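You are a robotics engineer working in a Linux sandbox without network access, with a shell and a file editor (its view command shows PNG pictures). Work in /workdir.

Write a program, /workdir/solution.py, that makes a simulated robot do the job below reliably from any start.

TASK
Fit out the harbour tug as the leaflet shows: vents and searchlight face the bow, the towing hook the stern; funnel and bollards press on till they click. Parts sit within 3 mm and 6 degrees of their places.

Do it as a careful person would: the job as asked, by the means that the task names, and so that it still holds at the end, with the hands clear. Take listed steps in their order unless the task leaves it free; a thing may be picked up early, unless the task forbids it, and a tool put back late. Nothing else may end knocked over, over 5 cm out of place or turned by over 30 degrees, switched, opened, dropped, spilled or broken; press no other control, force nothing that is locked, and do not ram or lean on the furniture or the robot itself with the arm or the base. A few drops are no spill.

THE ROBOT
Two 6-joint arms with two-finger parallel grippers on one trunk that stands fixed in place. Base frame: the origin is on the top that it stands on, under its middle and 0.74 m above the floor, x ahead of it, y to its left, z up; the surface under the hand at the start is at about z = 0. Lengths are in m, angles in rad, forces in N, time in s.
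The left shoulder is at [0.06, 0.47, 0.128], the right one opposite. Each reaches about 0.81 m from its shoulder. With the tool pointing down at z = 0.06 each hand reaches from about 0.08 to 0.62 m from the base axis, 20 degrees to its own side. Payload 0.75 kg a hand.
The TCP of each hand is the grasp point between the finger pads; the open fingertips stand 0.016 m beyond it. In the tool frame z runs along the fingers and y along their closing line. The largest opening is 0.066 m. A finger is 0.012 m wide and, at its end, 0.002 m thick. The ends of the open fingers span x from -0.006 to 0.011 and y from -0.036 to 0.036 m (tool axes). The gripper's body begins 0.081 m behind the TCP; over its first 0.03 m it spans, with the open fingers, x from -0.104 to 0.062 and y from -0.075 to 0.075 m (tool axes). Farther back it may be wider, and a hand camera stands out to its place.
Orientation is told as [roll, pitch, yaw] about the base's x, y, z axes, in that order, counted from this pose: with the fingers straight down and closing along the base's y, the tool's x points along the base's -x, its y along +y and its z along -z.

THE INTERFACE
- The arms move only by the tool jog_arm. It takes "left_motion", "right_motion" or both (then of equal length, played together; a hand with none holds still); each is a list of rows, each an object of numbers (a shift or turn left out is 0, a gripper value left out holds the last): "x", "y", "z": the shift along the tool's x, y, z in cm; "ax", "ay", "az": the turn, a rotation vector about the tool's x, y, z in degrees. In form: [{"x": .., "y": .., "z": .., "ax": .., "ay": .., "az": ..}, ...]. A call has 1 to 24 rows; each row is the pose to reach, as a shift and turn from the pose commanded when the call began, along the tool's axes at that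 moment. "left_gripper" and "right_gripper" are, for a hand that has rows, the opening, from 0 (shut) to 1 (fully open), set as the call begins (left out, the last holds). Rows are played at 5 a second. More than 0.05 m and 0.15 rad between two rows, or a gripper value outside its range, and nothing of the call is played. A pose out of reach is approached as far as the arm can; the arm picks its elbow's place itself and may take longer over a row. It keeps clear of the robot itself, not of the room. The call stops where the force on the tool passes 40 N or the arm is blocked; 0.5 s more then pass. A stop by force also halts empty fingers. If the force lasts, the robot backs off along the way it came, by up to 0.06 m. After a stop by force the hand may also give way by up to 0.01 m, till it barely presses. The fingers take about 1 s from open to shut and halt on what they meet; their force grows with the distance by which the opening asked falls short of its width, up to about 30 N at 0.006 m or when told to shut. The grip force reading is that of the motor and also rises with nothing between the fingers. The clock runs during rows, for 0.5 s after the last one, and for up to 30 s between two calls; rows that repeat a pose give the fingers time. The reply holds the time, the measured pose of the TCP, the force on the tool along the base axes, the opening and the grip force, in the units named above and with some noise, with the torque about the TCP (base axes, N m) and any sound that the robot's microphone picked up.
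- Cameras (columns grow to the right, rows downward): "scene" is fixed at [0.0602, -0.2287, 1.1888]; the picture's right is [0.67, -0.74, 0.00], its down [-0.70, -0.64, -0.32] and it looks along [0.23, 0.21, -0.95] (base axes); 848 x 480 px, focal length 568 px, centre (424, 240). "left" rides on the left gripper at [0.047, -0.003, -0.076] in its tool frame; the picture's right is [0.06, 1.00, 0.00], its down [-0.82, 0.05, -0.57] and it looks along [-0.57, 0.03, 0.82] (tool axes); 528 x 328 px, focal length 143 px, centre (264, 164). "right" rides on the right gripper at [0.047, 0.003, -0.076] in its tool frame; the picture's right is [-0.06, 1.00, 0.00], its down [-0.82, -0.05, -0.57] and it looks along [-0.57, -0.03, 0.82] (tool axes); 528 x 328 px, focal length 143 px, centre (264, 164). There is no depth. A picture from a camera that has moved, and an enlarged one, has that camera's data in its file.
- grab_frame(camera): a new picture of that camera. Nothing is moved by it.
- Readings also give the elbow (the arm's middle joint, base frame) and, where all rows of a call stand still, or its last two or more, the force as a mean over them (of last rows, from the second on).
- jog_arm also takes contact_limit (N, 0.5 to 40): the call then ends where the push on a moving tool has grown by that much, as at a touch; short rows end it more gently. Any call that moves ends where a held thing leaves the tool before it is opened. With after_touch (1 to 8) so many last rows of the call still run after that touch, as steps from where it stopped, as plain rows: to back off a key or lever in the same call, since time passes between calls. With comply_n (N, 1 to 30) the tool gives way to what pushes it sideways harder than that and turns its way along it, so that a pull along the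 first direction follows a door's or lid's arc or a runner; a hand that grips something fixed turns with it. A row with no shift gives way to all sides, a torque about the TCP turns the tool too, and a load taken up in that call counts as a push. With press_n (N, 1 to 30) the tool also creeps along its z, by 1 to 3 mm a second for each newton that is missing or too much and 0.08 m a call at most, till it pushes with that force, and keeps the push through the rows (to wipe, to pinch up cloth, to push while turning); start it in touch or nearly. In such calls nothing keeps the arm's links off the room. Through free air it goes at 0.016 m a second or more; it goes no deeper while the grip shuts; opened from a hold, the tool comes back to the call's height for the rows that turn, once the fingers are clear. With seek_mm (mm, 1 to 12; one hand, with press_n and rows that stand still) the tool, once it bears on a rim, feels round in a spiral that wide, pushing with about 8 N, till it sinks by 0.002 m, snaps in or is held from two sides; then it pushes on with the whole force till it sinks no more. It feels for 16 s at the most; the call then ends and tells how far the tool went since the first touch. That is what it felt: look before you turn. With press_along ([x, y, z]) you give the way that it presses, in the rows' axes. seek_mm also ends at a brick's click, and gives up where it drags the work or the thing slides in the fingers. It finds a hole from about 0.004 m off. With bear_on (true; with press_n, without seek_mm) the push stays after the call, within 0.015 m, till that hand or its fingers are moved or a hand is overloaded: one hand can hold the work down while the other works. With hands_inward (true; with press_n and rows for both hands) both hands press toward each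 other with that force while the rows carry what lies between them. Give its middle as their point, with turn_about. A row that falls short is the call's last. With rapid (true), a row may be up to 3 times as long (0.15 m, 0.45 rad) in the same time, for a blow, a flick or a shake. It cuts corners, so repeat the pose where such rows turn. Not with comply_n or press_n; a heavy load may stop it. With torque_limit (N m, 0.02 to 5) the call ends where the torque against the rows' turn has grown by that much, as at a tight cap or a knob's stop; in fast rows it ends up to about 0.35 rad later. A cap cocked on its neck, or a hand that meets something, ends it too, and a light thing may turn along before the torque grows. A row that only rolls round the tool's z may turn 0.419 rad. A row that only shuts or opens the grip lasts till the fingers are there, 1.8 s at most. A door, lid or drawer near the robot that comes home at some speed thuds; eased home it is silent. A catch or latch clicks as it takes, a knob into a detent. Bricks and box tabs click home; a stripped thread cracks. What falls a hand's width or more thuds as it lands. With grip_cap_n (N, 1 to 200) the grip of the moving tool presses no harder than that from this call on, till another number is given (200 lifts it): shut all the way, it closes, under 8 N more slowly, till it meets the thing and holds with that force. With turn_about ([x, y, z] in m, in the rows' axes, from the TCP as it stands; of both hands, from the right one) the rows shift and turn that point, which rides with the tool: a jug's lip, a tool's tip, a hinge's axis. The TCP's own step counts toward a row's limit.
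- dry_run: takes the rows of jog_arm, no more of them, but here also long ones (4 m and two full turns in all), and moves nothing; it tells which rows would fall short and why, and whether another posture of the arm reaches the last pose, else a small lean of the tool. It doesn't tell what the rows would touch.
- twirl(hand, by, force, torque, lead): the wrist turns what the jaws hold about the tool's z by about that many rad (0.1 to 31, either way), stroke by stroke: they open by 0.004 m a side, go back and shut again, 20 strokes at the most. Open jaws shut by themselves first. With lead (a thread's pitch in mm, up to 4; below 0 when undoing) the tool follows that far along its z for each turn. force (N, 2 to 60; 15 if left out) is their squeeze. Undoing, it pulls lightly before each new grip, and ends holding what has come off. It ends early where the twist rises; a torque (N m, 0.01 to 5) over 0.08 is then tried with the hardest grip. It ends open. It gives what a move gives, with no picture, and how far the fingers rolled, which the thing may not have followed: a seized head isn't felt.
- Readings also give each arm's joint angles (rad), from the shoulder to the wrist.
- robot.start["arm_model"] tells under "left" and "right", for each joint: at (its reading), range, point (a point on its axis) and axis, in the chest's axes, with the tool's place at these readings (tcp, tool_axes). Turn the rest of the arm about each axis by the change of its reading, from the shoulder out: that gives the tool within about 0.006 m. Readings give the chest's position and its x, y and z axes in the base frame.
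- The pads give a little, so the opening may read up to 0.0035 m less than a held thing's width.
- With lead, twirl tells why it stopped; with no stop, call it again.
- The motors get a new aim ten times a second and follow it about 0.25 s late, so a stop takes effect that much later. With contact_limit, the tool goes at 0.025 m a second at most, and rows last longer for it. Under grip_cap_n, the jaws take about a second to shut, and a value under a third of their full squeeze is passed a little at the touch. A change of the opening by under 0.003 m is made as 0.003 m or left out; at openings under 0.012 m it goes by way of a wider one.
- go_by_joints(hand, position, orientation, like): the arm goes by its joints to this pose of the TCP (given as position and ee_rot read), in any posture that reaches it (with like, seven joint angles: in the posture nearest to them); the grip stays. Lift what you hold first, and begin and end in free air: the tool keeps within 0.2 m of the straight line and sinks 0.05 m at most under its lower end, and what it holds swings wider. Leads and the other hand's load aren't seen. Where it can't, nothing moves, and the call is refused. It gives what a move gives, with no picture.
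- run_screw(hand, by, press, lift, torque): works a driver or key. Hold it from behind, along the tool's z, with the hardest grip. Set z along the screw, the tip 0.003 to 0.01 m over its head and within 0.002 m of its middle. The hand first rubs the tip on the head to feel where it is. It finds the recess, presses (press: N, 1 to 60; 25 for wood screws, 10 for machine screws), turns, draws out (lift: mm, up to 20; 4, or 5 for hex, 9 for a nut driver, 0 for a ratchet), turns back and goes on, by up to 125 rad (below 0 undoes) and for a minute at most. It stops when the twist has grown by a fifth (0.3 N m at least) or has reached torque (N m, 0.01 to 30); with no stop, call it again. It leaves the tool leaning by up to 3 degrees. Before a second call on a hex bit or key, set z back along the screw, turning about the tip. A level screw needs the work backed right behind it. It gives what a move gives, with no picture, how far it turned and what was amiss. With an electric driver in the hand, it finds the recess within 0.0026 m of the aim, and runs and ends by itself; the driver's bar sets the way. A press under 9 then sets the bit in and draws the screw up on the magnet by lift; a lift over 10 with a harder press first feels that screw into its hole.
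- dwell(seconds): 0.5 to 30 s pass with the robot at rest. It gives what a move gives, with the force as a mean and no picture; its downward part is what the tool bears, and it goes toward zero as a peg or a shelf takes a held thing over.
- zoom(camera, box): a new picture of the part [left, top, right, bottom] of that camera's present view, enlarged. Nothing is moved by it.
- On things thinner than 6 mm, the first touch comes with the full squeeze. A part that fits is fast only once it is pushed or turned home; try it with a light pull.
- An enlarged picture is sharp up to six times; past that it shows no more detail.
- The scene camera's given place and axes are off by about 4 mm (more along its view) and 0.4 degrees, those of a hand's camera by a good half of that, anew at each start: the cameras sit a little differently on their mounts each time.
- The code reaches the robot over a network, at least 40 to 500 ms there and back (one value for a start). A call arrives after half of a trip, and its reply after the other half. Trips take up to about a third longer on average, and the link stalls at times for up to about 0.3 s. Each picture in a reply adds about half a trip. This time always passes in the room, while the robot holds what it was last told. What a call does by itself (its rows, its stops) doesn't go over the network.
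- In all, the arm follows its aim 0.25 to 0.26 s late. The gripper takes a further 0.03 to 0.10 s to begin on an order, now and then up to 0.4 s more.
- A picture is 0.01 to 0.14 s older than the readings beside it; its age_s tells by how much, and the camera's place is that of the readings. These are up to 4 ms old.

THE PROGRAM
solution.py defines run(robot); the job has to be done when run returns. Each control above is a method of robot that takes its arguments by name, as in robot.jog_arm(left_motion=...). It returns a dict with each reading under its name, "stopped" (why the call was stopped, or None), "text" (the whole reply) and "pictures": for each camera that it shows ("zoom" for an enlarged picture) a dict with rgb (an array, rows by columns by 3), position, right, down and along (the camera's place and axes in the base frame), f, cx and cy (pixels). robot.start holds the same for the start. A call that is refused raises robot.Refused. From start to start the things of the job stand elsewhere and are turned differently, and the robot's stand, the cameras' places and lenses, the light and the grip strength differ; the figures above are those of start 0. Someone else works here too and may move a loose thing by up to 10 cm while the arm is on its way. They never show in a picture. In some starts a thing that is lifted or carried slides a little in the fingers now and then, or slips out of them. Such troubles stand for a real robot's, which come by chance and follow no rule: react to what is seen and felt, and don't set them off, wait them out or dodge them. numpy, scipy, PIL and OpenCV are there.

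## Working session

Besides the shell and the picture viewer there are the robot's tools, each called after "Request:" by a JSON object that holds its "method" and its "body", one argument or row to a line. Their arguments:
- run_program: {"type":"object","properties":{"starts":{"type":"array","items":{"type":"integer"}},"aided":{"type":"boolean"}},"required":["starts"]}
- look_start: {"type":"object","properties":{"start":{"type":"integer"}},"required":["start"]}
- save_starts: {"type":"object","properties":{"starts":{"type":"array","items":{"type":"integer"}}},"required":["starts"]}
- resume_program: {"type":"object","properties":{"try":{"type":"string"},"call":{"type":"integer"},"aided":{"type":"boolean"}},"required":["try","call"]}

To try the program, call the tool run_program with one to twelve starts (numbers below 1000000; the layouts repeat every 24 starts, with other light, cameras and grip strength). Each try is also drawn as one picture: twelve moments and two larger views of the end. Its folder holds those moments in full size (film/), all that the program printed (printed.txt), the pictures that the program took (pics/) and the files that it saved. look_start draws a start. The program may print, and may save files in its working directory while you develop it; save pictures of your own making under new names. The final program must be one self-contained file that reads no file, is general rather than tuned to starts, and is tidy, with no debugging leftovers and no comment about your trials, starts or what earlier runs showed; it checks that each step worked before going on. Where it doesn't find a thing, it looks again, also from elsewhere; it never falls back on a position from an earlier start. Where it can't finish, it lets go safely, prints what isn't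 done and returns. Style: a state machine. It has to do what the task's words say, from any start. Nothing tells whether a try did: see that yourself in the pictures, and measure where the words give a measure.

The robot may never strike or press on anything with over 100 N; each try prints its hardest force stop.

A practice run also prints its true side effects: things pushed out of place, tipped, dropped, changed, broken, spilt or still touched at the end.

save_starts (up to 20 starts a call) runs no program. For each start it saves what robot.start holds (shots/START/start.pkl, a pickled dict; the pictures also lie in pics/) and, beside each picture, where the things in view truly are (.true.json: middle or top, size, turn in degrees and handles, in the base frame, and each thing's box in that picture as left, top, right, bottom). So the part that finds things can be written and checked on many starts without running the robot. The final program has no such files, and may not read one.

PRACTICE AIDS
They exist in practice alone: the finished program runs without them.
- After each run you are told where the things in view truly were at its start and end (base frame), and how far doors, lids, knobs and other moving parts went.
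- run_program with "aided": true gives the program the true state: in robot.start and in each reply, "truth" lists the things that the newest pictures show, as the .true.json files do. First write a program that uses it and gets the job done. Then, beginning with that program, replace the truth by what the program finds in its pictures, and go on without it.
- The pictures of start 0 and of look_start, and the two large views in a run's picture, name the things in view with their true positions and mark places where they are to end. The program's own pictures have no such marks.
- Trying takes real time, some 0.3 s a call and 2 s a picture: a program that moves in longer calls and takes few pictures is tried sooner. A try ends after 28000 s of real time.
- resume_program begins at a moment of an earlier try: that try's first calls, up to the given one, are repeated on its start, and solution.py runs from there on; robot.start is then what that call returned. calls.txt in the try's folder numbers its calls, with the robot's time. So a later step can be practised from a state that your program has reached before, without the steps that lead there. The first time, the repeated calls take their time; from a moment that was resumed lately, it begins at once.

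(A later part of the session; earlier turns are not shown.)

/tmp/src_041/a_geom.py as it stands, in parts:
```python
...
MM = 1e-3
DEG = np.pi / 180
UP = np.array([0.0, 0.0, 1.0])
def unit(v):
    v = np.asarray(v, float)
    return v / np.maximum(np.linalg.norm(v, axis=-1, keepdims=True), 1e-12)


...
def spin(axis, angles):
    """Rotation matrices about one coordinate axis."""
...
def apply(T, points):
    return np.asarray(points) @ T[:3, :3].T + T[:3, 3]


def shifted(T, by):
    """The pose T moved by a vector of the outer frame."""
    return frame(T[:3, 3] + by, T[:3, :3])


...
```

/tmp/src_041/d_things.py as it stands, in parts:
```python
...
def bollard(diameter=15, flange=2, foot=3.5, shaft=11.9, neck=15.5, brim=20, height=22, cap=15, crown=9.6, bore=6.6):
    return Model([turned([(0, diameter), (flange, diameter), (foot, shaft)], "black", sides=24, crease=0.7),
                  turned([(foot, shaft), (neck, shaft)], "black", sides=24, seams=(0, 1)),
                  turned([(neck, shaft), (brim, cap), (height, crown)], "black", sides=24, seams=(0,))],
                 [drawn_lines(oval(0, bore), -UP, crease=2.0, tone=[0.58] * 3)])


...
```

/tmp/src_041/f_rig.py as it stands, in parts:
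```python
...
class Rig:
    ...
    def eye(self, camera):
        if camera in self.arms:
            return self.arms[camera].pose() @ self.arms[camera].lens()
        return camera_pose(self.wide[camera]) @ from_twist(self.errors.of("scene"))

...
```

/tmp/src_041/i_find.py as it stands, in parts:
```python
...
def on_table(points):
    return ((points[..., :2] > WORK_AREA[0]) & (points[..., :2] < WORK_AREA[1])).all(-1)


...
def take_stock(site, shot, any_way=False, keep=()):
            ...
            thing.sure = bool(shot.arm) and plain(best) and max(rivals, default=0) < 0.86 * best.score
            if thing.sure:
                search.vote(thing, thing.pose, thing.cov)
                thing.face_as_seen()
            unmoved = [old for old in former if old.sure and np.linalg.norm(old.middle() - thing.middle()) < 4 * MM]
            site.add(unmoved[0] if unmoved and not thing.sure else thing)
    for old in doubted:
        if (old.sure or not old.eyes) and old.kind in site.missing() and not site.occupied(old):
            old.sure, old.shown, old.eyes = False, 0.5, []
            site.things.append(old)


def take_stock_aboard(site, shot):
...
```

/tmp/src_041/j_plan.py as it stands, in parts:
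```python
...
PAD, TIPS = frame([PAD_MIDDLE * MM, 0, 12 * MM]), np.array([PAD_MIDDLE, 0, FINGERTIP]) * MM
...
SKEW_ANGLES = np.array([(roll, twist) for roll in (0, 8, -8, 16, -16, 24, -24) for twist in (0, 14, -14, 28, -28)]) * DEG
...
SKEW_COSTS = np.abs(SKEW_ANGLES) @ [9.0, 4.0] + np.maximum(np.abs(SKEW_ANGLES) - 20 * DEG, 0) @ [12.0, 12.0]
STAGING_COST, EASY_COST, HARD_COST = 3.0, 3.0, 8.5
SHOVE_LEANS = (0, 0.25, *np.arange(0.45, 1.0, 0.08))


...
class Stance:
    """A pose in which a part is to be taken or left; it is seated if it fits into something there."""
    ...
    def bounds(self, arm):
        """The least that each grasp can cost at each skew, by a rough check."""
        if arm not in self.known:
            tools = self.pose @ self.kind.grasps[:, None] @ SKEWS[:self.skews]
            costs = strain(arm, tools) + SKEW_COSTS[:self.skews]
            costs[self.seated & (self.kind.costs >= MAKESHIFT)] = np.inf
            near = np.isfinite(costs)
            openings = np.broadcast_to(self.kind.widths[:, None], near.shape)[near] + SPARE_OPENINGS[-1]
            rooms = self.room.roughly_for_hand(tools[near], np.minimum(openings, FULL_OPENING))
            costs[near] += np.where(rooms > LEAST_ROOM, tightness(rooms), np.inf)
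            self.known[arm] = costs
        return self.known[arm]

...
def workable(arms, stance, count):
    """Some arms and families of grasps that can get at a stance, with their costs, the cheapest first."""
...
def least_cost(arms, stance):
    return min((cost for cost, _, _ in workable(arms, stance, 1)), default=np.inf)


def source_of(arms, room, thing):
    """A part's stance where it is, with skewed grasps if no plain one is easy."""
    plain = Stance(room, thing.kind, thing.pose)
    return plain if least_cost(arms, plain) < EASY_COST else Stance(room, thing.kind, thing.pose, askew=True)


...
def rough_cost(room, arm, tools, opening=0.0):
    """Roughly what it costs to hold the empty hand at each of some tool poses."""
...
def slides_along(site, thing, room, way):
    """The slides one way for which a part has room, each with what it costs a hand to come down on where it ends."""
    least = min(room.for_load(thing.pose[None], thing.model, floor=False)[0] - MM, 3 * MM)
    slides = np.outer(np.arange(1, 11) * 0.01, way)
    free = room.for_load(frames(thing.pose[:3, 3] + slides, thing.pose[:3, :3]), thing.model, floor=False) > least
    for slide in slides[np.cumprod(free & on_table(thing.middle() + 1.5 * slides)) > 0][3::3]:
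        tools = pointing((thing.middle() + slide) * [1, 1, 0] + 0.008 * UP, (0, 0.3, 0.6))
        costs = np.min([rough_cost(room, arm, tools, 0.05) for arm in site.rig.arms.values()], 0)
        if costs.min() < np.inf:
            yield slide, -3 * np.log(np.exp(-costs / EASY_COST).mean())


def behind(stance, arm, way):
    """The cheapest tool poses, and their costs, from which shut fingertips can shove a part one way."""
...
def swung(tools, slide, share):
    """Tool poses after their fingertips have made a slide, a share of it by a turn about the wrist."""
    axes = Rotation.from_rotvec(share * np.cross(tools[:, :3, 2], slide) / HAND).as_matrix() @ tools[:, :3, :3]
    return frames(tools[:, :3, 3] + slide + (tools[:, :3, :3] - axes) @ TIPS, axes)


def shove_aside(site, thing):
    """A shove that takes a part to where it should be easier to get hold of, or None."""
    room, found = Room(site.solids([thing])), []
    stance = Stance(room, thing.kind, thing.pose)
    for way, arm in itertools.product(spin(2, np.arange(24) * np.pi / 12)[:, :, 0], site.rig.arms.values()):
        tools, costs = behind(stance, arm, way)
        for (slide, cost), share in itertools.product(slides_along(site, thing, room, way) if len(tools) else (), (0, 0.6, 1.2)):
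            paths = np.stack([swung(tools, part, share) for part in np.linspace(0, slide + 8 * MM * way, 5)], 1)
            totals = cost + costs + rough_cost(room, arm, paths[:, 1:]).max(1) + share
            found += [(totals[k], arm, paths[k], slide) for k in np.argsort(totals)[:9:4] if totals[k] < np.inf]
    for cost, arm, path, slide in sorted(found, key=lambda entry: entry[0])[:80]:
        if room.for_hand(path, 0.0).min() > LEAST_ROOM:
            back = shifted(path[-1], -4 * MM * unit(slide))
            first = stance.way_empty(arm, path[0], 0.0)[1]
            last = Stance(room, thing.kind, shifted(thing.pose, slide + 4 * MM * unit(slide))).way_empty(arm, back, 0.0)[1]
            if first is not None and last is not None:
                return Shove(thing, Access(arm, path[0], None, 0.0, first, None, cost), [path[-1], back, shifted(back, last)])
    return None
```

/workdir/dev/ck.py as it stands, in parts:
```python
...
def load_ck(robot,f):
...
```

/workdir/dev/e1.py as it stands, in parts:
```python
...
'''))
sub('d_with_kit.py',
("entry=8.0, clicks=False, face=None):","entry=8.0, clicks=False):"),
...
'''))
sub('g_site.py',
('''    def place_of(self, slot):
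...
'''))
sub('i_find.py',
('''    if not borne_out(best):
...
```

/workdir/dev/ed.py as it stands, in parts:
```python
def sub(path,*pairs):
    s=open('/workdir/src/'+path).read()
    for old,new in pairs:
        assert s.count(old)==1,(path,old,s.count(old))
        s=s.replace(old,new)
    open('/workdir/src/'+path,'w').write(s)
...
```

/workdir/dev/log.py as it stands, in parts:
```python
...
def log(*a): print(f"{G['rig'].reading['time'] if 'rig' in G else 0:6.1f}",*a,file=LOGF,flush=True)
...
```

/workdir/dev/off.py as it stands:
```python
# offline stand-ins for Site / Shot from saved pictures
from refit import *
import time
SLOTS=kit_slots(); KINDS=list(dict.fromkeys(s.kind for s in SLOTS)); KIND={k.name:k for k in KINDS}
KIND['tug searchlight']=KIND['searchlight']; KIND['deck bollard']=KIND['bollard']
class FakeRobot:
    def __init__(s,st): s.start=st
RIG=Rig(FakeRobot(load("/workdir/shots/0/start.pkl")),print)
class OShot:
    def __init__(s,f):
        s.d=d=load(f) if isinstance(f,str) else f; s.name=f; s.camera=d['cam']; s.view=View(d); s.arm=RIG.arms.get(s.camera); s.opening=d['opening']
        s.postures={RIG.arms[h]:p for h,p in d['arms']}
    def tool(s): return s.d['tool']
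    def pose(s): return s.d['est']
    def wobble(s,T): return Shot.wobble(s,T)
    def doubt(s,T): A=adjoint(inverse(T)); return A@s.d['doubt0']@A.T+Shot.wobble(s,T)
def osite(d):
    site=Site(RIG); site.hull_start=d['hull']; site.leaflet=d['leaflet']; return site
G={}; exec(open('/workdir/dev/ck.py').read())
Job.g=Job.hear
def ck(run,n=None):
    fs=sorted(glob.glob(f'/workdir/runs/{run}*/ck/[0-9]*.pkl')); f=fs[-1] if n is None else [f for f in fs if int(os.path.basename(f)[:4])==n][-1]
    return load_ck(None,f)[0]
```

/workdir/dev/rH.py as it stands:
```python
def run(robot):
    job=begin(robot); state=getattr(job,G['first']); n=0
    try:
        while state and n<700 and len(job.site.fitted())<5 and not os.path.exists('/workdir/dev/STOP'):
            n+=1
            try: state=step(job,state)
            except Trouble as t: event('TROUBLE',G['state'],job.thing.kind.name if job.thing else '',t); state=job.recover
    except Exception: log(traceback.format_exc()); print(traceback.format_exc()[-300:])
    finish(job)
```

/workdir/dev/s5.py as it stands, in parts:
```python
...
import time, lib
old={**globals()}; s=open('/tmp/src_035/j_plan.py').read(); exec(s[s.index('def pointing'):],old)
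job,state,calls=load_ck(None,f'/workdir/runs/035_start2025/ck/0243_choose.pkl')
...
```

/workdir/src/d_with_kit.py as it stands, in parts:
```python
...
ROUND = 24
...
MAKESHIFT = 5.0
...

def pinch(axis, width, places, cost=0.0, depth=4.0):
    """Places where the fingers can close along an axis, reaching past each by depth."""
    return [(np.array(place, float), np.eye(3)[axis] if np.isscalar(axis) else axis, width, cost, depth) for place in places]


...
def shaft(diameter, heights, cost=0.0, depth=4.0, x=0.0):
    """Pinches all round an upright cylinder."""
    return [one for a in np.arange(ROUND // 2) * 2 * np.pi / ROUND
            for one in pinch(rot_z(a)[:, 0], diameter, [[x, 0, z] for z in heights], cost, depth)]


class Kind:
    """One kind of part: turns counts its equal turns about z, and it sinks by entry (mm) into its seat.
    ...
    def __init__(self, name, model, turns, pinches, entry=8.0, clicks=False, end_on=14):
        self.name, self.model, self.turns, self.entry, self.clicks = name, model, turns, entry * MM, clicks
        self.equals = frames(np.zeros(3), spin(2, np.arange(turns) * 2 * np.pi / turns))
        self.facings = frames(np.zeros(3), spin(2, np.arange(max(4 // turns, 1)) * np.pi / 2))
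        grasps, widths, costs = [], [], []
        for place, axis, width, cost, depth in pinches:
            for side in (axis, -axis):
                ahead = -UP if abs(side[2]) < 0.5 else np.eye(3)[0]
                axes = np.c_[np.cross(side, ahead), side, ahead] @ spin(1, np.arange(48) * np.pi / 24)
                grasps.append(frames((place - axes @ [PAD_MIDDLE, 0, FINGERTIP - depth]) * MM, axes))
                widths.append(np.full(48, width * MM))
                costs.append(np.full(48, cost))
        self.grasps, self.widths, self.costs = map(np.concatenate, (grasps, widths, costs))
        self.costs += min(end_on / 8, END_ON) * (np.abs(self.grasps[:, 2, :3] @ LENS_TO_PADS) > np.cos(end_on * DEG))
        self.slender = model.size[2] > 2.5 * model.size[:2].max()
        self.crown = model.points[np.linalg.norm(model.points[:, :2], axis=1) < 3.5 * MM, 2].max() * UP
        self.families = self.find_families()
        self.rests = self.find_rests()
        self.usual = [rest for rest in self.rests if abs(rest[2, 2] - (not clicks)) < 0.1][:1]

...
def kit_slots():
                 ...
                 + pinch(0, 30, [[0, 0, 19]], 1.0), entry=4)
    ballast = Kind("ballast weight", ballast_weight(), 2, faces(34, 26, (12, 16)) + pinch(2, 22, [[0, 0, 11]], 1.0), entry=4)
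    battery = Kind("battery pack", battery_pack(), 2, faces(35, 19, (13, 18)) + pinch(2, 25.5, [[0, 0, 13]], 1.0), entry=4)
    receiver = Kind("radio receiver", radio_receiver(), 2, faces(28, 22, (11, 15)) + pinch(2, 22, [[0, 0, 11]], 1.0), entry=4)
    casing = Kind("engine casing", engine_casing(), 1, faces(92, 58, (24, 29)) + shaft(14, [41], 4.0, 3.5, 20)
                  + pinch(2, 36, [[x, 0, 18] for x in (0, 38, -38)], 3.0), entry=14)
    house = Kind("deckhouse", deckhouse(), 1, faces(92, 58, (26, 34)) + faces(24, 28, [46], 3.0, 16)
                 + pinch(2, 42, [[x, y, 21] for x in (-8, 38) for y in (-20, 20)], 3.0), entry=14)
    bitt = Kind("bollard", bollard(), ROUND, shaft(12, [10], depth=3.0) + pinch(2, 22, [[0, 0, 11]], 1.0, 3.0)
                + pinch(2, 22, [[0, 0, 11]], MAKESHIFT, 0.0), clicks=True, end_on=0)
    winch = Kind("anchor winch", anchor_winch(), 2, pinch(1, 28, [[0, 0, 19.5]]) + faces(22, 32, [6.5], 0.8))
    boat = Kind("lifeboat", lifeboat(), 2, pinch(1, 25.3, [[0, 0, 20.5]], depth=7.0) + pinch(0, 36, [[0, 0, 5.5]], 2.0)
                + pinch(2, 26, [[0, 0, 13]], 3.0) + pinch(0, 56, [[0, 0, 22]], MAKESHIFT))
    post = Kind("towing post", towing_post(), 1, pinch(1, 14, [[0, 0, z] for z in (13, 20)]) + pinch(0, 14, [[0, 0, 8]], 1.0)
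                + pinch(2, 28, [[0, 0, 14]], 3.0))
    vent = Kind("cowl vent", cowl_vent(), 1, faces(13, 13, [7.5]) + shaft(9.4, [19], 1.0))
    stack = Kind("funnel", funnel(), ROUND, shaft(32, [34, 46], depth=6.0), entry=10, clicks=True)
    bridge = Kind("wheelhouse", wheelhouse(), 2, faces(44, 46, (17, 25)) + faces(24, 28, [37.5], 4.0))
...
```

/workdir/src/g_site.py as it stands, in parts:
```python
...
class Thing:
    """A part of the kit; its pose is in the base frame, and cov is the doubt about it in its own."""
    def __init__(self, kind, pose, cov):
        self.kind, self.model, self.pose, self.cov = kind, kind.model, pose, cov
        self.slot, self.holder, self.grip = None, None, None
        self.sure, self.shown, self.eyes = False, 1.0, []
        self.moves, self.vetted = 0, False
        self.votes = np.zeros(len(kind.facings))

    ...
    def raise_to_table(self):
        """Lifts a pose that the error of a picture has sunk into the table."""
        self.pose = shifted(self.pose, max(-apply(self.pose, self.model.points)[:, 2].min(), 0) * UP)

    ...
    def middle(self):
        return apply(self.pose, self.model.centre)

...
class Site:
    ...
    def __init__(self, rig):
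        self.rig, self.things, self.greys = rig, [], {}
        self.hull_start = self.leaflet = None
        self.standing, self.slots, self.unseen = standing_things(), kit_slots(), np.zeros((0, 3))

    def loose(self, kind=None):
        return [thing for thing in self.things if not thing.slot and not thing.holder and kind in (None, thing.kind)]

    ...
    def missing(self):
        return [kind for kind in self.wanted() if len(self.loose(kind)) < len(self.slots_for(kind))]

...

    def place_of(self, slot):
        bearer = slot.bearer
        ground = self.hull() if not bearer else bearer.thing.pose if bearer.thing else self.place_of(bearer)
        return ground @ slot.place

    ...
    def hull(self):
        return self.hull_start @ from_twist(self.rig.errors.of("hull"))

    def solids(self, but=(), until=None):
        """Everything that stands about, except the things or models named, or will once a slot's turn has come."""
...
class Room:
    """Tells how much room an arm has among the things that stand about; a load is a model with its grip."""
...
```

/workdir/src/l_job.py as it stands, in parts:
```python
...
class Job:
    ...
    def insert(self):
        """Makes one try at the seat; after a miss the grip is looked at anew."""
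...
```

```bash
cd /workdir && cat > dev/w6.py <<'E'
from off import *
def marg(site): 
    L=[t for t in site.loose() if t.kind.name=='bollard' and t.middle()[0]>0.425 and t.middle()[1]>-0.2]
    return L[0] if L else None
def descr(m):
    if m is None: return None
    if isinstance(m,Shove): return ('shove',m.arm.side,((apply(m.tools[0],TIPS)-apply(m.take.tool,TIPS))/MM).round(),round(m.take.cost,1))
    return (m.thing.kind.name,m.arm.side,round(m.width/MM),round(m.take.cost,1))
if __name__=='__main__':
  for f in ('048_start3109/ck/0263_choose','048_start3085/ck/0245_choose','047_start2053/ck/0239_choose','048_start3037/ck/0208_choose','048_start3037/ck/0289_choose','048_start3061/ck/0299_choose'):
    job=load_ck(None,f'/workdir/runs/{f}.pkl')[0]; site=job.site; t=marg(site)
    print(f,[k.name for k in site.missing()],(site.hull()[:3,3]/MM).round(1))
    if not t: continue
    t.raise_to_table()
    print('  ',(t.middle()/MM).round(1),t.pose[:3,2].round(2),t.sure,t.vetted,[(e/MM).round() for e in t.eyes])
    room=Room(site.solids([t])); stance=Stance(room,t.kind,t.pose)
    for k,way in enumerate(spin(2, np.arange(24) * np.pi / 12)[:, :, 0]):
        sl=[(round(np.linalg.norm(s)/MM),round(float(c),1)) for s,c in slides_along(site,t,room,way)]
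        b=[(arm.side[0],round(float(behind(stance,arm,way)[1].min(initial=99)),1)) for arm in job.arms]
        if sl: print('    ',k*15,sl,b)
    t0=time.time(); print('  ',descr(shove_aside(site,t)),time.time()-t0)
E
ls runs/048_start3109/ck | tr '\n' ' '; python3 dev/w6.py
```

```text
0026_survey.pkl 0165_choose.pkl 0175_align.pkl 0186_verify.pkl 0188_choose.pkl 0197_align.pkl 0208_verify.pkl 0210_choose.pkl 0219_align.pkl 0229_verify.pkl 0231_choose.pkl 0240_align.pkl 0251_verify.pkl 0253_choose.pkl 0254_verify.pkl 0256_choose.pkl 0257_verify.pkl 0259_choose.pkl 0259_verify.pkl 0261_choose.pkl 0261_verify.pkl 0263_choose.pkl 0273_align.pkl 0297_align.pkl 0305_choose.pkl 0315_align.pkl start.pkl 048_start3109/ck/0263_choose [] [ 373.8 -141.7    0. ]
048_start3085/ck/0245_choose [] [ 374.2 -142.2    0. ]
   [454.9 -34.7   7.7] [0.28 0.96 0.  ] True False []
     0 [(40, 18.7), (70, 15.3), (100, 15.6)] [('l', 99.0), ('r', 99.0)]
     15 [(40, 18.5), (70, 16.6), (100, 14.3)] [('l', 99.0), ('r', 99.0)]
     30 [(40, 17.8), (70, 17.1), (100, 14.7)] [('l', 99.0), ('r', 99.0)]
     45 [(40, 17.8), (70, 17.1), (100, 15.0)] [('l', 99.0), ('r', 5.9)]
     60 [(40, 19.0)] [('l', 99.0), ('r', 3.4)]
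     75 [(40, 19.4)] [('l', 99.0), ('r', 2.1)]
     90 [(40, 24.7)] [('l', 99.0), ('r', 1.2)]
     105 [(40, 23.2), (70, 15.8), (100, 11.3)] [('l', 99.0), ('r', 0.5)]
     255 [(40, 27.3)] [('l', 1.4), ('r', 3.9)]
     270 [(70, 23.4), (100, 18.5)] [('l', 2.0), ('r', 4.3)]
     285 [(40, 19.7), (70, 16.0), (100, 12.3)] [('l', 3.5), ('r', 99.0)]
     300 [(40, 17.6), (70, 13.2), (100, 10.8)] [('l', 5.0), ('r', 99.0)]
     315 [(40, 16.9), (70, 12.8), (100, 11.5)] [('l', 6.9), ('r', 99.0)]
     330 [(40, 16.6), (70, 13.6), (100, 11.0)] [('l', 9.2), ('r', 99.0)]
     345 [(40, 18.8), (70, 13.7), (100, 12.6)] [('l', 99.0), ('r', 99.0)]
   ('shove', 'right', array([   0., -108.,    0.]), np.float64(26.2)) 4.70298957824707
047_start2053/ck/0239_choose [] [ 374.4 -140.8    0. ]
   [451.5 -29.7   7.5] [ 0.31  0.95 -0.01] True False [array([459., -11., 196.])]
     0 [(40, 19.9), (70, 15.9), (100, 15.6)] [('l', 99.0), ('r', 99.0)]
     15 [(40, 18.1), (70, 15.7), (100, 14.4)] [('l', 99.0), ('r', 99.0)]
     30 [(40, 17.5), (70, 16.5), (100, 15.4)] [('l', 99.0), ('r', 99.0)]
     45 [(40, 18.1)] [('l', 99.0), ('r', 7.3)]
     60 [(40, 19.4)] [('l', 99.0), ('r', 4.4)]
     75 [(40, 20.0)] [('l', 99.0), ('r', 2.7)]
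     90 [(40, 23.3)] [('l', 99.0), ('r', 1.8)]
     105 [(40, 22.9), (70, 16.2), (100, 10.5)] [('l', 99.0), ('r', 1.0)]
     270 [(40, 27.5), (70, 24.6), (100, 20.2)] [('l', 2.6), ('r', 6.6)]
     285 [(40, 24.5), (70, 16.4), (100, 13.0)] [('l', 3.3), ('r', 99.0)]
     300 [(40, 18.8), (70, 13.6), (100, 11.1)] [('l', 4.6), ('r', 99.0)]
     315 [(40, 17.7), (70, 13.0), (100, 11.5)] [('l', 6.0), ('r', 99.0)]
     330 [(40, 17.4), (70, 14.4), (100, 11.5)] [('l', 99.0), ('r', 99.0)]
     345 [(40, 19.6), (70, 13.7), (100, 12.7)] [('l', 99.0), ('r', 99.0)]
   ('shove', 'right', array([ 0., 48.,  0.]), np.float64(29.6)) 5.08043646812439
048_start3037/ck/0208_choose [] [ 375.6 -141.     0. ]
   [452.3 -30.7   7.4] [ 0.28  0.96 -0.  ] True False [array([473., -28., 197.])]
     0 [(40, 19.9), (70, 16.0), (100, 15.8)] [('l', 99.0), ('r', 99.0)]
     15 [(40, 18.3), (70, 15.7), (100, 14.7)] [('l', 99.0), ('r', 99.0)]
     30 [(40, 17.9), (70, 16.7), (100, 15.9)] [('l', 99.0), ('r', 99.0)]
     45 [(40, 19.3)] [('l', 99.0), ('r', 8.1)]
     60 [(40, 20.4)] [('l', 99.0), ('r', 4.6)]
     75 [(40, 22.6)] [('l', 99.0), ('r', 2.9)]
     90 [(40, 23.3)] [('l', 99.0), ('r', 1.8)]
     105 [(40, 22.9), (70, 16.7), (100, 10.7)] [('l', 99.0), ('r', 1.1)]
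     270 [(40, 27.5), (70, 24.6), (100, 20.7)] [('l', 2.9), ('r', 7.1)]
     285 [(40, 25.1), (70, 16.5), (100, 13.2)] [('l', 3.9), ('r', 99.0)]
     300 [(40, 18.9), (70, 13.7), (100, 11.1)] [('l', 5.0), ('r', 99.0)]
     315 [(40, 18.0), (70, 13.1), (100, 11.5)] [('l', 7.5), ('r', 99.0)]
     330 [(40, 17.5), (70, 14.6), (100, 11.7)] [('l', 99.0), ('r', 99.0)]
     345 [(40, 19.6), (70, 13.8), (100, 12.8)] [('l', 99.0), ('r', 99.0)]
   ('shove', 'right', array([ 0., 48.,  0.]), np.float64(29.9)) 5.0891947746276855
048_start3037/ck/0289_choose [] [ 375.6 -141.     0. ]
   [433.8 -22.2   7.6] [ 0.31  0.95 -0.  ] True False []
     0 [(70, 18.0), (100, 16.7)] [('l', 99.0), ('r', 99.0)]
     15 [(40, 25.2), (70, 16.6), (100, 16.0)] [('l', 99.0), ('r', 99.0)]
     30 [(40, 21.4), (70, 17.0), (100, 15.1)] [('l', 99.0), ('r', 99.0)]
     45 [(40, 23.3)] [('l', 99.0), ('r', 99.0)]
     60 [(40, 20.6)] [('l', 99.0), ('r', 99.0)]
     75 [(40, 22.7), (70, 13.8), (100, 9.2)] [('l', 99.0), ('r', 99.0)]
     90 [(40, 19.4), (70, 14.5), (100, 9.2)] [('l', 99.0), ('r', 9.0)]
     285 [(70, 24.8), (100, 17.7)] [('l', 3.1), ('r', 99.0)]
     300 [(70, 17.4), (100, 12.9)] [('l', 7.4), ('r', 99.0)]
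     315 [(70, 15.6), (100, 11.7)] [('l', 99.0), ('r', 99.0)]
     330 [(40, 21.2), (70, 16.2), (100, 12.9)] [('l', 99.0), ('r', 99.0)]
     345 [(40, 23.8), (70, 18.2), (100, 14.6)] [('l', 99.0), ('r', 99.0)]
   None 4.657159805297852
048_start3061/ck/0299_choose [] [ 374.1 -141.3    0. ]
   [434.7 -24.8   7.4] [ 0.3   0.95 -0.  ] True False []
     0 [(70, 18.0), (100, 17.1)] [('l', 99.0), ('r', 99.0)]
     15 [(70, 16.1), (100, 14.9)] [('l', 99.0), ('r', 99.0)]
     30 [(40, 19.6), (70, 14.7), (100, 12.1)] [('l', 99.0), ('r', 99.0)]
     45 [(40, 20.9), (70, 12.5), (100, 10.4)] [('l', 99.0), ('r', 99.0)]
     60 [(40, 21.1), (70, 11.9), (100, 9.5)] [('l', 99.0), ('r', 99.0)]
     75 [(40, 22.0), (70, 12.1), (100, 8.5)] [('l', 99.0), ('r', 99.0)]
     90 [(40, 22.4), (70, 12.6), (100, 9.0)] [('l', 99.0), ('r', 6.5)]
     285 [(70, 24.9), (100, 16.6)] [('l', 3.8), ('r', 99.0)]
     300 [(70, 17.0), (100, 12.6)] [('l', 5.3), ('r', 99.0)]
     315 [(40, 24.2), (70, 15.2), (100, 11.7)] [('l', 99.0), ('r', 99.0)]
     330 [(40, 21.1), (70, 15.4), (100, 12.8)] [('l', 99.0), ('r', 99.0)]
     345 [(40, 25.4), (70, 17.5), (100, 14.6)] [('l', 99.0), ('r', 99.0)]
   None 4.055314540863037
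```

```bash
cd /workdir && sed -n 1,110p src/e_arm.py; cat > dev/w7.py <<'E'
from off import *
job=load_ck(None,'/workdir/runs/048_start3109/ck/0263_choose.pkl')[0]
for t in job.site.loose():
    if t.kind.name=='bollard': print((t.middle()/MM).round(),t.sure,t.shown,len(t.eyes))
E
python3 dev/w7.py; grep -n "bollard" runs/048_start3109/log.txt | awk '$2<162' | cut -c1-140 | head -40
```

```text
# ---------------------------------------------------------------- the arms

SIDES = ("left", "right")
DOWNWARD = np.diag([-1.0, 1.0, -1.0])
UPPER_ARM, FOREARM, HAND = np.array([0.0595, 0.0, 0.3]), 0.3, 0.2
FULL_OPENING = 0.066
JOINT_STIFFNESS = np.array([40.0, 140.0, 180.0, 45.0, 50.0, 8.0])
# By how much a joint's aim must lead it: constant, per N m of weight, and the same two for its friction.
USUAL_LEAD = 1e-3 * np.array([[0, 0, 2.0, 0], [0, -2.5, 4.5, 1.25], [0, -2.1, 3.0, 1.0],
                              [0, -5.0, 3.3, 1.0], [0, -5.0, 4.5, 1.0], [0, 0, 2.5, 0]])
# How far the motors' aim strays from the one given, and the share of that which lasts from one move to the next.
STRAY, STRAY_KEPT = 1.2 * MM, 0.9


class Trouble(Exception):
    """A step did not go as it should."""


class Chain:
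    """The kinematics of one arm; angles and poses may come in stacks."""

    def __init__(self, model, chest):
        self.sense = np.sign(model["axis"][0][2])
        self.base = frame(np.add(chest, model["point"][1]))
        self.limits = np.delete(model["range"], 2, 0) + [0.1, -0.1]

    def links(self, q):
        """Places and axes of the six joints, and the tool's pose."""
        q = np.asarray(q, float)
        at, R = np.broadcast_to(self.base[:3, 3], q.shape[:-1] + (3,)), self.base[:3, :3]
        places, axes = [], []
        steps = (0 * UP, UPPER_ARM, FOREARM * UP, 0 * UP, 0 * UP, HAND * UP)
        for j, (axis, step) in enumerate(zip((2, 1, 1, 2, 1, 2), steps)):
            sense = self.sense if axis == 2 else 1
            R = R @ spin(axis, sense * q[..., j])
            places.append(at)
            axes.append(sense * R[..., axis])
            at = at + R @ step
        return np.stack(places, -2), np.stack(axes, -2), frames(at, R)

    def pose(self, q):
        return self.links(q)[2]

    @staticmethod
    def bends(out, up):
        """The shoulder's and the elbow's angles that put the wrist that far out from the shoulder and above it."""
        length, crook = np.linalg.norm(UPPER_ARM), np.arctan2(UPPER_ARM[0], UPPER_ARM[2])
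        bend = np.arccos(np.clip((out ** 2 + up ** 2 - length ** 2 - FOREARM ** 2) / (2 * length * FOREARM), -1, 1))
        lift = np.arctan2(out, up) - crook - np.arctan2(FOREARM * np.sin(bend), length + FOREARM * np.cos(bend))
        return lift, bend + crook

    def raised(self, q, height, drawn_in):
        """A posture like q with the tool that high, and the wrist drawn by a share toward mid reach.

        Without a share, the arm swings up from its shoulder."""
        places, _, tool = self.links(q)
        if not drawn_in and tool[2, 3] >= height:
            return q
        postures, rise = np.tile(q, (33, 1)), np.linspace(0, 0.32, 33)
        if drawn_in is None:
            postures[:, 1] -= 2 * rise
        else:
            wrist = places[3] - places[0]
            out, up = np.hypot(*wrist[:2]), wrist[2] + rise
            out = np.minimum(out + drawn_in * (0.3 - out), np.sqrt(np.maximum(0.585 ** 2 - up ** 2, 0.04)))
            postures[:, 1], postures[:, 2] = self.bends(out, up)
            postures[:, 4] = np.clip(q[4] - np.cos(q[3]) * (postures - q)[:, 1:3].sum(1), 0.3, max(q[4], 1.6))
        heights = self.pose(postures)[:, 2, 3]
        return postures[np.argmax(heights >= min(height, heights.max()))]

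    def solve(self, T):
        """Joint angles for tool poses, and how far they stay from every limit (below 0: out of reach)."""
        T = inverse(self.base) @ T
        wrist = T[..., :3, 3] - HAND * T[..., :3, 2]
        swing, out = np.arctan2(wrist[..., 1], wrist[..., 0]), np.hypot(wrist[..., 0], wrist[..., 1])
        lift, elbow = self.bends(out, wrist[..., 2])
        M = np.swapaxes(spin(2, swing) @ spin(1, lift + elbow), -1, -2) @ T[..., :3, :3]
        q = np.stack([self.sense * swing, lift, elbow, self.sense * np.arctan2(M[..., 1, 2], M[..., 0, 2]),
                      np.arccos(np.clip(M[..., 2, 2], -1, 1)),
                      self.sense * np.arctan2(M[..., 2, 1], -M[..., 2, 0])], -1)
        slack = np.minimum(q - self.limits[:, 0], self.limits[:, 1] - q).min(-1)
        others = (elbow - 0.5, q[..., 4] - 0.25, 2.0 - np.abs(q[..., 3]), 2.3 - np.abs(swing), 3 * (out - 0.12))
        return q, np.min([slack, *others], 0)

    def jacobian(self, q):
        """The tool's speed and spin in the base frame for each joint."""
        places, axes, T = self.links(q)
        return np.swapaxes(np.concatenate([np.cross(axes, T[..., None, :3, 3] - places), axes], -1), -1, -2)

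    def weight(self, q):
        """Roughly the torque that the arm's own weight puts on each joint."""
        places, axes, T = self.links(q)
        masses = ((1, 0.8, places[..., 1:3, :].mean(-2)), (2, 0.75, places[..., 2:4, :].mean(-2)),
                  (5, 0.9, T[..., :3, 3] - 0.11 * T[..., :3, 2] - 0.01 * T[..., :3, 0]))
        return sum((np.arange(6) <= last) * (np.cross(centre[..., None, :] - places, -9.81 * mass * UP) * axes).sum(-1)
                   for last, mass, centre in masses)


class Arm:
    """Moves one arm along true joint angles, allowing for its offsets, its sag and its friction."""

    def __init__(self, rig, side):
        self.rig, self.side = rig, side
        start = rig.robot.start
        self.motors, self.chain = (Chain(start["arm_model"][side], start["chest position"]) for _ in range(2))
        self.mount = inverse(self.told_pose()) @ camera_pose(start["pictures"][side])
        self.aim = self.told_pose()
        doubt = np.tile([1.0, 0.6, 1.0, 0.3], (6, 1))
        doubt[3:, 1] = 3.0
[ 234. -157.    7.] True 1.0 0
[202.  -0.   7.] True 1.0 0
[ 233. -153.    8.] True 1.0 0
[ 400. -355.    8.] True 0.7363636363636363 0
23:  45.9    #19 found bollard [204.   2.   7.] up0.0 sh1.00 False
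29:  45.9    #23 found bollard [204.   2.   7.] up0.0 sh1.00 False
37:  45.9    #28 found bollard [ 233. -158.    7.] up0.0 sh1.00 False
39:  45.9    #30 found bollard [204.   2.   7.] up0.0 sh1.00 False
45:  75.1    #43 found bollard [ 235. -162.    8.] up0.0 sh1.00 True
53:  88.7    #64 found bollard [205.  -2.   6.] up0.0 sh1.00 True
64: 123.1    #101 found bollard [ 233. -153.    8.] up-0.0 sh1.00 True
71: 151.5    #129 found bollard [ 400. -355.    8.] up0.0 sh0.74 True
```

```bash
cd /workdir && sed -n 58,66p runs/048_start3109/log.txt | cut -c1-150; cat > dev/w8.py <<'E'
from w6 import *
job=load_ck(None,'/workdir/runs/048_start3085/ck/0245_choose.pkl')[0]
site=job.site; arms=job.arms; t=marg(site); t.raise_to_table()
room=Room(site.solids(site.loose()))
kinds={'shaft':Kind('bollard',bollard(),ROUND,shaft(12,[10],depth=3.0),clicks=True,end_on=0),
 'ends':Kind('bollard',bollard(),ROUND,pinch(2,22,[[0,0,11]],1.0,3.0),clicks=True,end_on=0)}
g=Stance.__init__.__globals__; C0=SKEW_COSTS.copy()
xs=range(435,481,5)
for name,kind in kinds.items():
    g['SKEW_COSTS']=C0+(np.where(np.linalg.norm(SKEW_ANGLES,axis=1)>17*DEG,np.inf,0) if name=='ends' else 0)
    print(name,'     '+' '.join(f'{x:5d}' for x in xs))
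    for y in (30,10,0,-10,-20,-30,-40,-50,-70,-100):
        row=[]
        for x in xs:
            st=Stance(room,kind,shifted(t.pose,(np.array([x,y,0])*MM-t.middle())*[1,1,0]),askew=True)
            w=workable(arms,st,1)
            row.append(f'{w[0][0]:4.0f}{w[0][1].side[0]}' if w else '    .')
        print(f'{y:9d} ',' '.join(row),flush=True)
E
time python3 dev/w8.py
```

```text
  96.2 inspect @95
 104.4    #86 found funnel [289.   7.  15.] up-0.0 sh1.00 True
 104.4    #87 found lifeboat [479.  39.  11.] up1.0 sh0.77 True
 104.4 inspect @106
 112.7    #95 found cowl vent [ 174. -150.   21.] up1.0 sh1.00 True
 112.7 inspect @116
 123.1    #101 found bollard [ 233. -153.    8.] up-0.0 sh1.00 True
 123.1    #105 found engine casing [130. 120.  22.] up1.0 sh1.00 True
 123.1 inspect @127
shaft        435   440   445   450   455   460   465   470   475   480
       30     5l    3l    3l    3l    2l    2l    2l    2l    2l    2l
       10    11l    8l    7l    5l    4l    4l    3l    3l    3l    3l
        0    13l   13l    9l    7l    6l    4l    4l    3l    4l    3l
      -10    18l   13l   13l    8l    7l    7l    5l    4l    4l    4l
      -20      .     .   14l   13l    9l    8l    8l    6l    4l    4l
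      -30      .     .     .     .   13l   13l   11l    9l    6l    5l
      -40      .     .     .     .     .     .   11r    9r    8r    8r
      -50      .     .     .     .     .     .   11r   11r    8r    8r
      -70      .     .     .     .     .   11r   10r    7r    7r    7r
     -100      .     .     .   12r   10r    9r    7r    6r    6r    5r
ends        435   440   445   450   455   460   465   470   475   480
       30      .     .     .     .     .     .   10l    8l    7l    6l
       10      .     .     .     .     .     .     .     .     .    7l
        0      .     .     .     .     .     .     .     .     .     .
      -10      .     .     .     .     .     .     .     .     .     .
      -20      .     .     .     .     .     .     .     .     .     .
      -30      .     .     .     .     .     .     .     .     .     .
      -40      .     .     .     .     .     .     .   11r    9r     .
      -50      .     .     .     .     .     .     .    9r    9r    6r
      -70      .     .     .     .   11r    9r    7r    7r    7r    5r
     -100      .     .   14r   11r    8r    6r    4r    4r    3r    3r
real	0m33.767s
user	1m1.109s
sys	0m0.606s
```

```bash
cd /workdir && cat > /tmp/s.py <<'E'
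import glob,re,collections
R=collections.defaultdict(list)
for f in sorted(glob.glob('/workdir/runs/0[234]*/log.txt')):
    last=None
    for l in open(f):
        m=re.search(r'approach @\d+ (.*?) (left|right) w(\d+) \[(\d+)d o\d+ c([\d.]+).*? sk(\d+)\|.*\[(.*)\]',l)
        if m: last=m
        g=re.search(r'grasp (True|False)',l)
        if g and last:
            sk=int(last[6]); 
            if sk>=14 or last[1]=='bollard': R[(last[1],last[3],sk)].append((g[1][0],f.split('/')[3],last[5],last[7]))
            last=None
for k in sorted(R):
    v=R[k]; print(k,''.join(x[0] for x in v) if len(v)<30 else (sum(x[0]=='T' for x in v),len(v)), [x[1:] for x in v if k[2]>20][:4] if k[0]=='bollard' else '')
E
python3 /tmp/s.py | cut -c1-260
```

```text
('bollard', '12', 0) (786, 788) []
('bollard', '12', 8) FTT []
('bollard', '12', 11) TT []
('bollard', '12', 14) TTTTTTTT []
('bollard', '12', 16) TTTTFTTT []
('bollard', '12', 20) TFTT []
('bollard', '12', 21) TFTTTTT [('029_start61', '14.0', '455. -32.   7.'), ('029_start62', '12.6', '460.  18.   7.'), ('031_start1021', '13.3', '454. -30.   8.'), ('031_start1022', '12.9', '460.  18.   7.')]
('bollard', '12', 22) T [('025_start24', '13.2', '430. 237.   7.')]
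('bollard', '12', 28) T [('027_start46', '12.5', '468. -41.   7.')]
('bollard', '12', 37) T [('034_start1054', '6.6', ' 329. -189.    7.')]
('bollard', '22', 0) (42, 42) []
('bollard', '22', 8) T []
('bollard', '22', 14) TTTTT []
('bollard', '22', 21) FF [('030_start1017', '8.9', '467.  29.   7.'), ('035_start2025', '15.6', '443. -26.   8.')]
('bollard', '22', 32) FFF [('048_start3037', '10.2', '455. -31.   7.'), ('048_start3061', '13.3', '454. -32.   7.'), ('048_start3061', '17.0', '447. -29.   7.')]
('cowl vent', '13', 14) TT 
('cowl vent', '13', 16) TTTT 
('cowl vent', '13', 23) T 
('cowl vent', '9', 14) TTTT 
('cowl vent', '9', 20) TT 
('cowl vent', '9', 28) TT 
('deckhouse', '58', 16) T 
('drive motor', '21', 30) T 
('drive motor', '21', 32) TTT 
('drive motor', '30', 16) T 
('drive motor', '30', 23) T 
('funnel', '32', 14) TTTTTTTTTTT 
('funnel', '32', 16) TT 
('funnel', '32', 20) TTTT 
('lifeboat', '25', 16) TTTTTTTTT 
('lifeboat', '25', 22) F 
('lifeboat', '26', 14) T 
('lifeboat', '26', 30) T 
('lifeboat', '56', 14) TTTTTTTT 
('lifeboat', '56', 16) T 
('radio receiver', '28', 16) TTTT 
('radio receiver', '28', 23) FT 
('searchlight', '13', 28) T 
('searchlight', '15', 14) F 
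('searchlight', '16', 14) TTT 
('searchlight', '16', 23) T 
('towing post', '14', 16) TTT 
('towing post', '14', 21) TT 
('towing post', '14', 22) TT 
('towing post', '14', 24) TTTT 
('towing post', '14', 28) TT 
('towing post', '14', 30) TT 
```

```bash
cd /workdir && cat > /tmp/e2.py <<'E'
import sys; sys.path.insert(0,'/workdir/dev')
from ed import *
sub('d_with_kit.py',
('''def pinch(axis, width, places, cost=0.0, depth=4.0):
    """Places where the fingers can close along an axis, reaching past each by depth."""
    return [(np.array(place, float), np.eye(3)[axis] if np.isscalar(axis) else axis, width, cost, depth) for place in places]
''','''def pinch(axis, width, places, cost=0.0, depth=4.0, leeway=45):
    """Places where the fingers can close along an axis, to within leeway degrees, reaching past each by depth."""
    axis = np.eye(3)[axis] if np.isscalar(axis) else axis
    return [(np.array(place, float), axis, width, cost, depth, leeway) for place in places]
'''),
('''        grasps, widths, costs = [], [], []
        for place, axis, width, cost, depth in pinches:''','''        grasps, widths, costs, leeways = [], [], [], []
        for place, axis, width, cost, depth, leeway in pinches:'''),
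('''                costs.append(np.full(48, cost))
        self.grasps, self.widths, self.costs = map(np.concatenate, (grasps, widths, costs))''',
'''                costs.append(np.full(48, cost))
                leeways.append(np.full(48, leeway * DEG))
        self.grasps, self.widths, self.costs, self.leeways = map(np.concatenate, (grasps, widths, costs, leeways))'''),
('''pinch(2, 22, [[0, 0, 11]], 1.0, 3.0)
                + pinch(2, 22, [[0, 0, 11]], MAKESHIFT, 0.0), clicks=True, end_on=0)''','''pinch(2, 22, [[0, 0, 11]], 1.0, 3.0, 17),
                clicks=True, end_on=0)'''))
sub('j_plan.py',
('''            costs[self.seated & (self.kind.costs >= MAKESHIFT)] = np.inf
''','''            costs[self.seated & (self.kind.costs >= MAKESHIFT)] = np.inf
            costs[self.kind.leeways[:, None] < np.linalg.norm(SKEW_ANGLES[:self.skews], axis=1)] = np.inf
'''),
('''STAGING_COST, EASY_COST, HARD_COST = 3.0, 3.0, 8.5
''','''STAGING_COST, EASY_COST, HARD_COST, HOPELESS_COST = 3.0, 3.0, 8.5, 30.0
'''),
('''SHOVE_LEANS = (0, 0.25, *np.arange(0.45, 1.0, 0.08))
''','''SHOVE_LEANS, SHOVE_CENTIMETRES = (0, 0.25, *np.arange(0.45, 1.0, 0.08)), (2, 3, 4, 7, 10)
'''),
('''    for slide in slides[np.cumprod(free & on_table(thing.middle() + 1.5 * slides)) > 0][3::3]:
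''','''    longest = np.cumprod(free & on_table(thing.middle() + 1.5 * slides)).sum()
    for slide in (slides[length - 1] for length in SHOVE_CENTIMETRES if length <= longest):
'''),
('''            yield slide, -3 * np.log(np.exp(-costs / EASY_COST).mean())
''','''            yield slide, -1.5 * np.log(np.exp(-costs / EASY_COST).mean())


def prospect(site, thing, slide):
    """What a grasp should cost, loose parts aside, after a slide on which the part may stray to either side."""
    room, stray = Room(site.solids(site.loose())), np.cross(UP, 0.2 * slide + 4 * MM * unit(slide))
    stances = [Stance(room, thing.kind, shifted(thing.pose, slide + side * stray), askew=True) for side in (-1, 0, 1)]
    return np.mean([min(least_cost(list(site.rig.arms.values()), stance), HOPELESS_COST) for stance in stances])
'''),
('''        for (slide, cost), share in itertools.product(slides_along(site, thing, room, way) if len(tools) else (), (0, 0.6, 1.2)):
            paths = np.stack([swung(tools, part, share) for part in np.linspace(0, slide + 8 * MM * way, 5)], 1)
            totals = cost + costs + rough_cost(room, arm, paths[:, 1:]).max(1) + share
            found += [(totals[k], arm, paths[k], slide) for k in np.argsort(totals)[:9:4] if totals[k] < np.inf]
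    for cost, arm, path, slide in sorted(found, key=lambda entry: entry[0])[:80]:
''','''        for (slide, cost), share in itertools.product(slides_along(site, thing, room, way) if len(tools) else (), (0, 0.6, 1.2)):
            paths = np.stack([swung(tools, part, share) for part in np.linspace(0, slide + 8 * MM * way, 5)], 1)
            totals = cost + costs + rough_cost(room, arm, paths[:, 1:]).max(1) + share
            found += [(totals[k], arm, paths[k], slide) for k in np.argsort(totals)[:9:4] if totals[k] < np.inf]
    found = sorted(found, key=lambda entry: entry[0])[:120]
    prospects = {slide: prospect(site, thing, np.array(slide)) for slide in {tuple(entry[3]) for entry in found}}
    for cost, arm, path, slide in sorted(found, key=lambda entry: entry[0] + prospects[tuple(entry[3])]):
'''))
sub('g_site.py',('''    def place_of(self, slot):''','''    def drop_doubles(self, keep):
        """Strikes off the older entry of a part that is listed twice, unless it is one to keep."""
        for thing in self.loose():
            gaps = [np.linalg.norm(other.middle() - thing.middle()) for other in self.loose(thing.kind) if other is not thing]
            if thing not in keep and min(gaps, default=1.0) < 0.7 * thing.model.size.min():
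                self.things.remove(thing)

    def place_of(self, slot):'''))
sub('i_find.py',('''            old.sure, old.shown, old.eyes = False, 0.5, []
            site.things.append(old)
''','''            old.sure, old.shown, old.eyes = False, 0.5, []
            site.things.append(old)
    site.drop_doubles(keep)
'''))
E
python3 /tmp/e2.py; cat dev/ck.py | head -40; cat > dev/w9.py <<'E'
from w6 import *
g=Stance.__init__.__globals__
P=g['prospect']
def pr(site,t,s):
    c=P(site,t,s); print('      ',(s/MM).round()[:2],round(c,1)); return c
g['prospect']=pr
for f in ('048_start3085/ck/0245_choose','047_start2053/ck/0239_choose','048_start3037/ck/0289_choose','048_start3061/ck/0299_choose','048_start3085/ck/0279_choose','048_start3085/ck/0431_choose'):
    job=load_ck(None,f'/workdir/runs/{f}.pkl')[0]; site=job.site; t=marg(site); t.raise_to_table()
    print(f,(t.middle()/MM).round(1),t.pose[:3,2].round(2))
    t0=time.time(); print('  ',descr(shove_aside(site,t)),time.time()-t0)
E
python3 dev/w9.py
```

```text
import pickle,os,types,shutil
def save_ck(job,state,f):
    kinds={id(s.kind):('kind',s.kind.name) for s in job.site.slots}; kinds.update({id(s.kind.model):('model',s.kind.name) for s in job.site.slots})
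    kinds[id(job.rig.robot)]=('robot',''); kinds[id(job.site.standing)]=('standing','')
    class P(pickle.Pickler):
        def persistent_id(s,o):
            if isinstance(o,(type,types.FunctionType)) and globals().get(o.__name__) is o: return ('global',o.__name__)
            return kinds.get(id(o))
    os.makedirs(os.path.dirname(f),exist_ok=True); job.rig.reading.pop('pictures',None)
    P(open(f,'wb')).dump((job,state,G.get('calls',0)))
def load_ck(robot,f):
    start=pickle.load(open(os.path.dirname(f)+'/start.pkl','rb')); fake=types.SimpleNamespace(start=start); fresh=Job(fake)
    if robot is not None: os.makedirs('ck',exist_ok=True); shutil.copy(os.path.dirname(f)+'/start.pkl','ck/start.pkl')
    K={s.kind.name:s.kind for s in fresh.site.slots}
    class U(pickle.Unpickler):
        def persistent_load(s,p):
            a,n=p; return {'global':lambda:globals()[n],'kind':lambda:K[n],'model':lambda:K[n].model,'robot':lambda:robot or fake,'standing':lambda:fresh.site.standing}[a]()
    job,state,calls=U(open(f,'rb')).load(); th=Thing(fresh.site.slots[0].kind,np.eye(4),None)
    for o,n in [(job,fresh),(job.site,fresh.site),(job.rig,fresh.rig),*zip(job.arms,fresh.arms),*zip(job.site.slots,fresh.site.slots)]+[(t,th) for t in job.site.things]:
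        for k,v in vars(n).items():
            if not hasattr(o,k): setattr(o,k,v)
    if robot is not None: job.rig.reading.update({k:v for k,v in robot.start.items() if k!='pictures'})
    return job,state,calls
048_start3085/ck/0245_choose [454.9 -34.7   7.7] [0.28 0.96 0.  ]
       [-10.  39.] 8.5
       [ 10. -17.] 15.7
       [ 20. -35.] 6.3
       [-18.  68.] 5.0
       [49. 49.] 4.1
       [ 15. -26.] 7.6
       [ 28. -28.] 5.2
       [-8. 29.] 10.6
       [-15.  26.] 17.5
       [28. 28.] 3.9
       [-10. -39.] 23.0
       [15. 26.] 4.2
       [ 21. -21.] 7.0
       [ 14. -14.] 8.6
       [ 0. 40.] 5.5
       [20. 35.] 3.6
       [ -0. -70.] 13.2
       [21. 21.] 4.0
       [  8. -29.] 15.7
       [ 10. -39.] 7.7
       [10. 39.] 3.6
       [ 8. 29.] 5.1
       [  -0. -100.] 12.0
   ('shove', 'right', array([ 0., 48.,  0.]), np.float64(17.4)) 31.262291193008423
047_start2053/ck/0239_choose [451.5 -29.7   7.5] [ 0.31  0.95 -0.01]
       [-8. 29.] 10.4
       [-10.  39.] 8.8
       [ 0. 30.] 8.0
       [15. 26.] 4.1
       [ 10. -39.] 15.5
       [10. 39.] 3.4
       [ 20. -35.] 7.5
       [ 0. 40.] 5.5
       [20. 35.] 3.5
       [  -0. -100.] 12.7
       [ 15. -26.] 8.9
       [ -0. -70.] 14.6
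       [ -0. -40.] 23.0
   ('shove', 'right', array([ 0., 48.,  0.]), np.float64(18.0)) 18.767727375030518
048_start3037/ck/0289_choose [433.8 -22.2   7.6] [ 0.31  0.95 -0.  ]
   None 4.170815944671631
048_start3061/ck/0299_choose [434.7 -24.8   7.4] [ 0.3   0.95 -0.  ]
   None 4.0364954471588135
048_start3085/ck/0279_choose [ 436.7 -112.9    7.5] [0.84 0.55 0.  ]
       [ 5. 19.] 20.6
       [ -0. -30.] 24.2
       [10. 39.] 22.8
       [ -0. -20.] 30.0
       [ 8. 29.] 24.0
       [  -0. -100.] 16.8
       [ -0. -70.] 17.8
       [ -0. -40.] 23.4
   ('shove', 'right', array([ 7., 27., -0.]), np.float64(25.8)) 19.19091486930847
048_start3085/ck/0431_choose [ 431.5 -105.     8.1] [ 0.32  0.95 -0.  ]
   None 5.42116904258728
```

```bash
cd /workdir && cat > /tmp/e3.py <<'E'
import sys; sys.path.insert(0,'/workdir/dev')
from ed import *
sub('j_plan.py',
('''    room, stray = Room(site.solids(site.loose())), np.cross(UP, 0.2 * slide + 4 * MM * unit(slide))
    stances = [Stance(room, thing.kind, shifted(thing.pose, slide + side * stray), askew=True) for side in (-1, 0, 1)]
    return np.mean([min(least_cost(list(site.rig.arms.values()), stance), HOPELESS_COST) for stance in stances])
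''','''    arms, room = list(site.rig.arms.values()), Room(site.solids(site.loose()))
    stray = np.cross(UP, 0.2 * slide + 4 * MM * unit(slide))
    outcomes = [Thing(thing.kind, shifted(thing.pose, slide + side * stray), thing.cov) for side in (-1, 0, 1)]
    return np.mean([min(least_cost(arms, source_of(arms, room, outcome)), HOPELESS_COST) for outcome in outcomes])
'''),('[:120]','[:80]'))
E
python3 /tmp/e3.py; python3 dev/w9.py | grep -v '^      '; dev/mk.sh dev/log.py dev/rH.py
```

```text
048_start3085/ck/0245_choose [454.9 -34.7   7.7] [0.28 0.96 0.  ]
   ('shove', 'right', array([ 0., 48.,  0.]), np.float64(17.4)) 28.83490514755249
047_start2053/ck/0239_choose [451.5 -29.7   7.5] [ 0.31  0.95 -0.01]
   ('shove', 'right', array([ 0., 48.,  0.]), np.float64(18.0)) 18.478301763534546
048_start3037/ck/0289_choose [433.8 -22.2   7.6] [ 0.31  0.95 -0.  ]
   None 3.869610548019409
048_start3061/ck/0299_choose [434.7 -24.8   7.4] [ 0.3   0.95 -0.  ]
   None 3.661618709564209
048_start3085/ck/0279_choose [ 436.7 -112.9    7.5] [0.84 0.55 0.  ]
   ('shove', 'right', array([ 7., 27., -0.]), np.float64(25.8)) 18.352155447006226
048_start3085/ck/0431_choose [ 431.5 -105.     8.1] [ 0.32  0.95 -0.  ]
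   None 5.160934686660767
```

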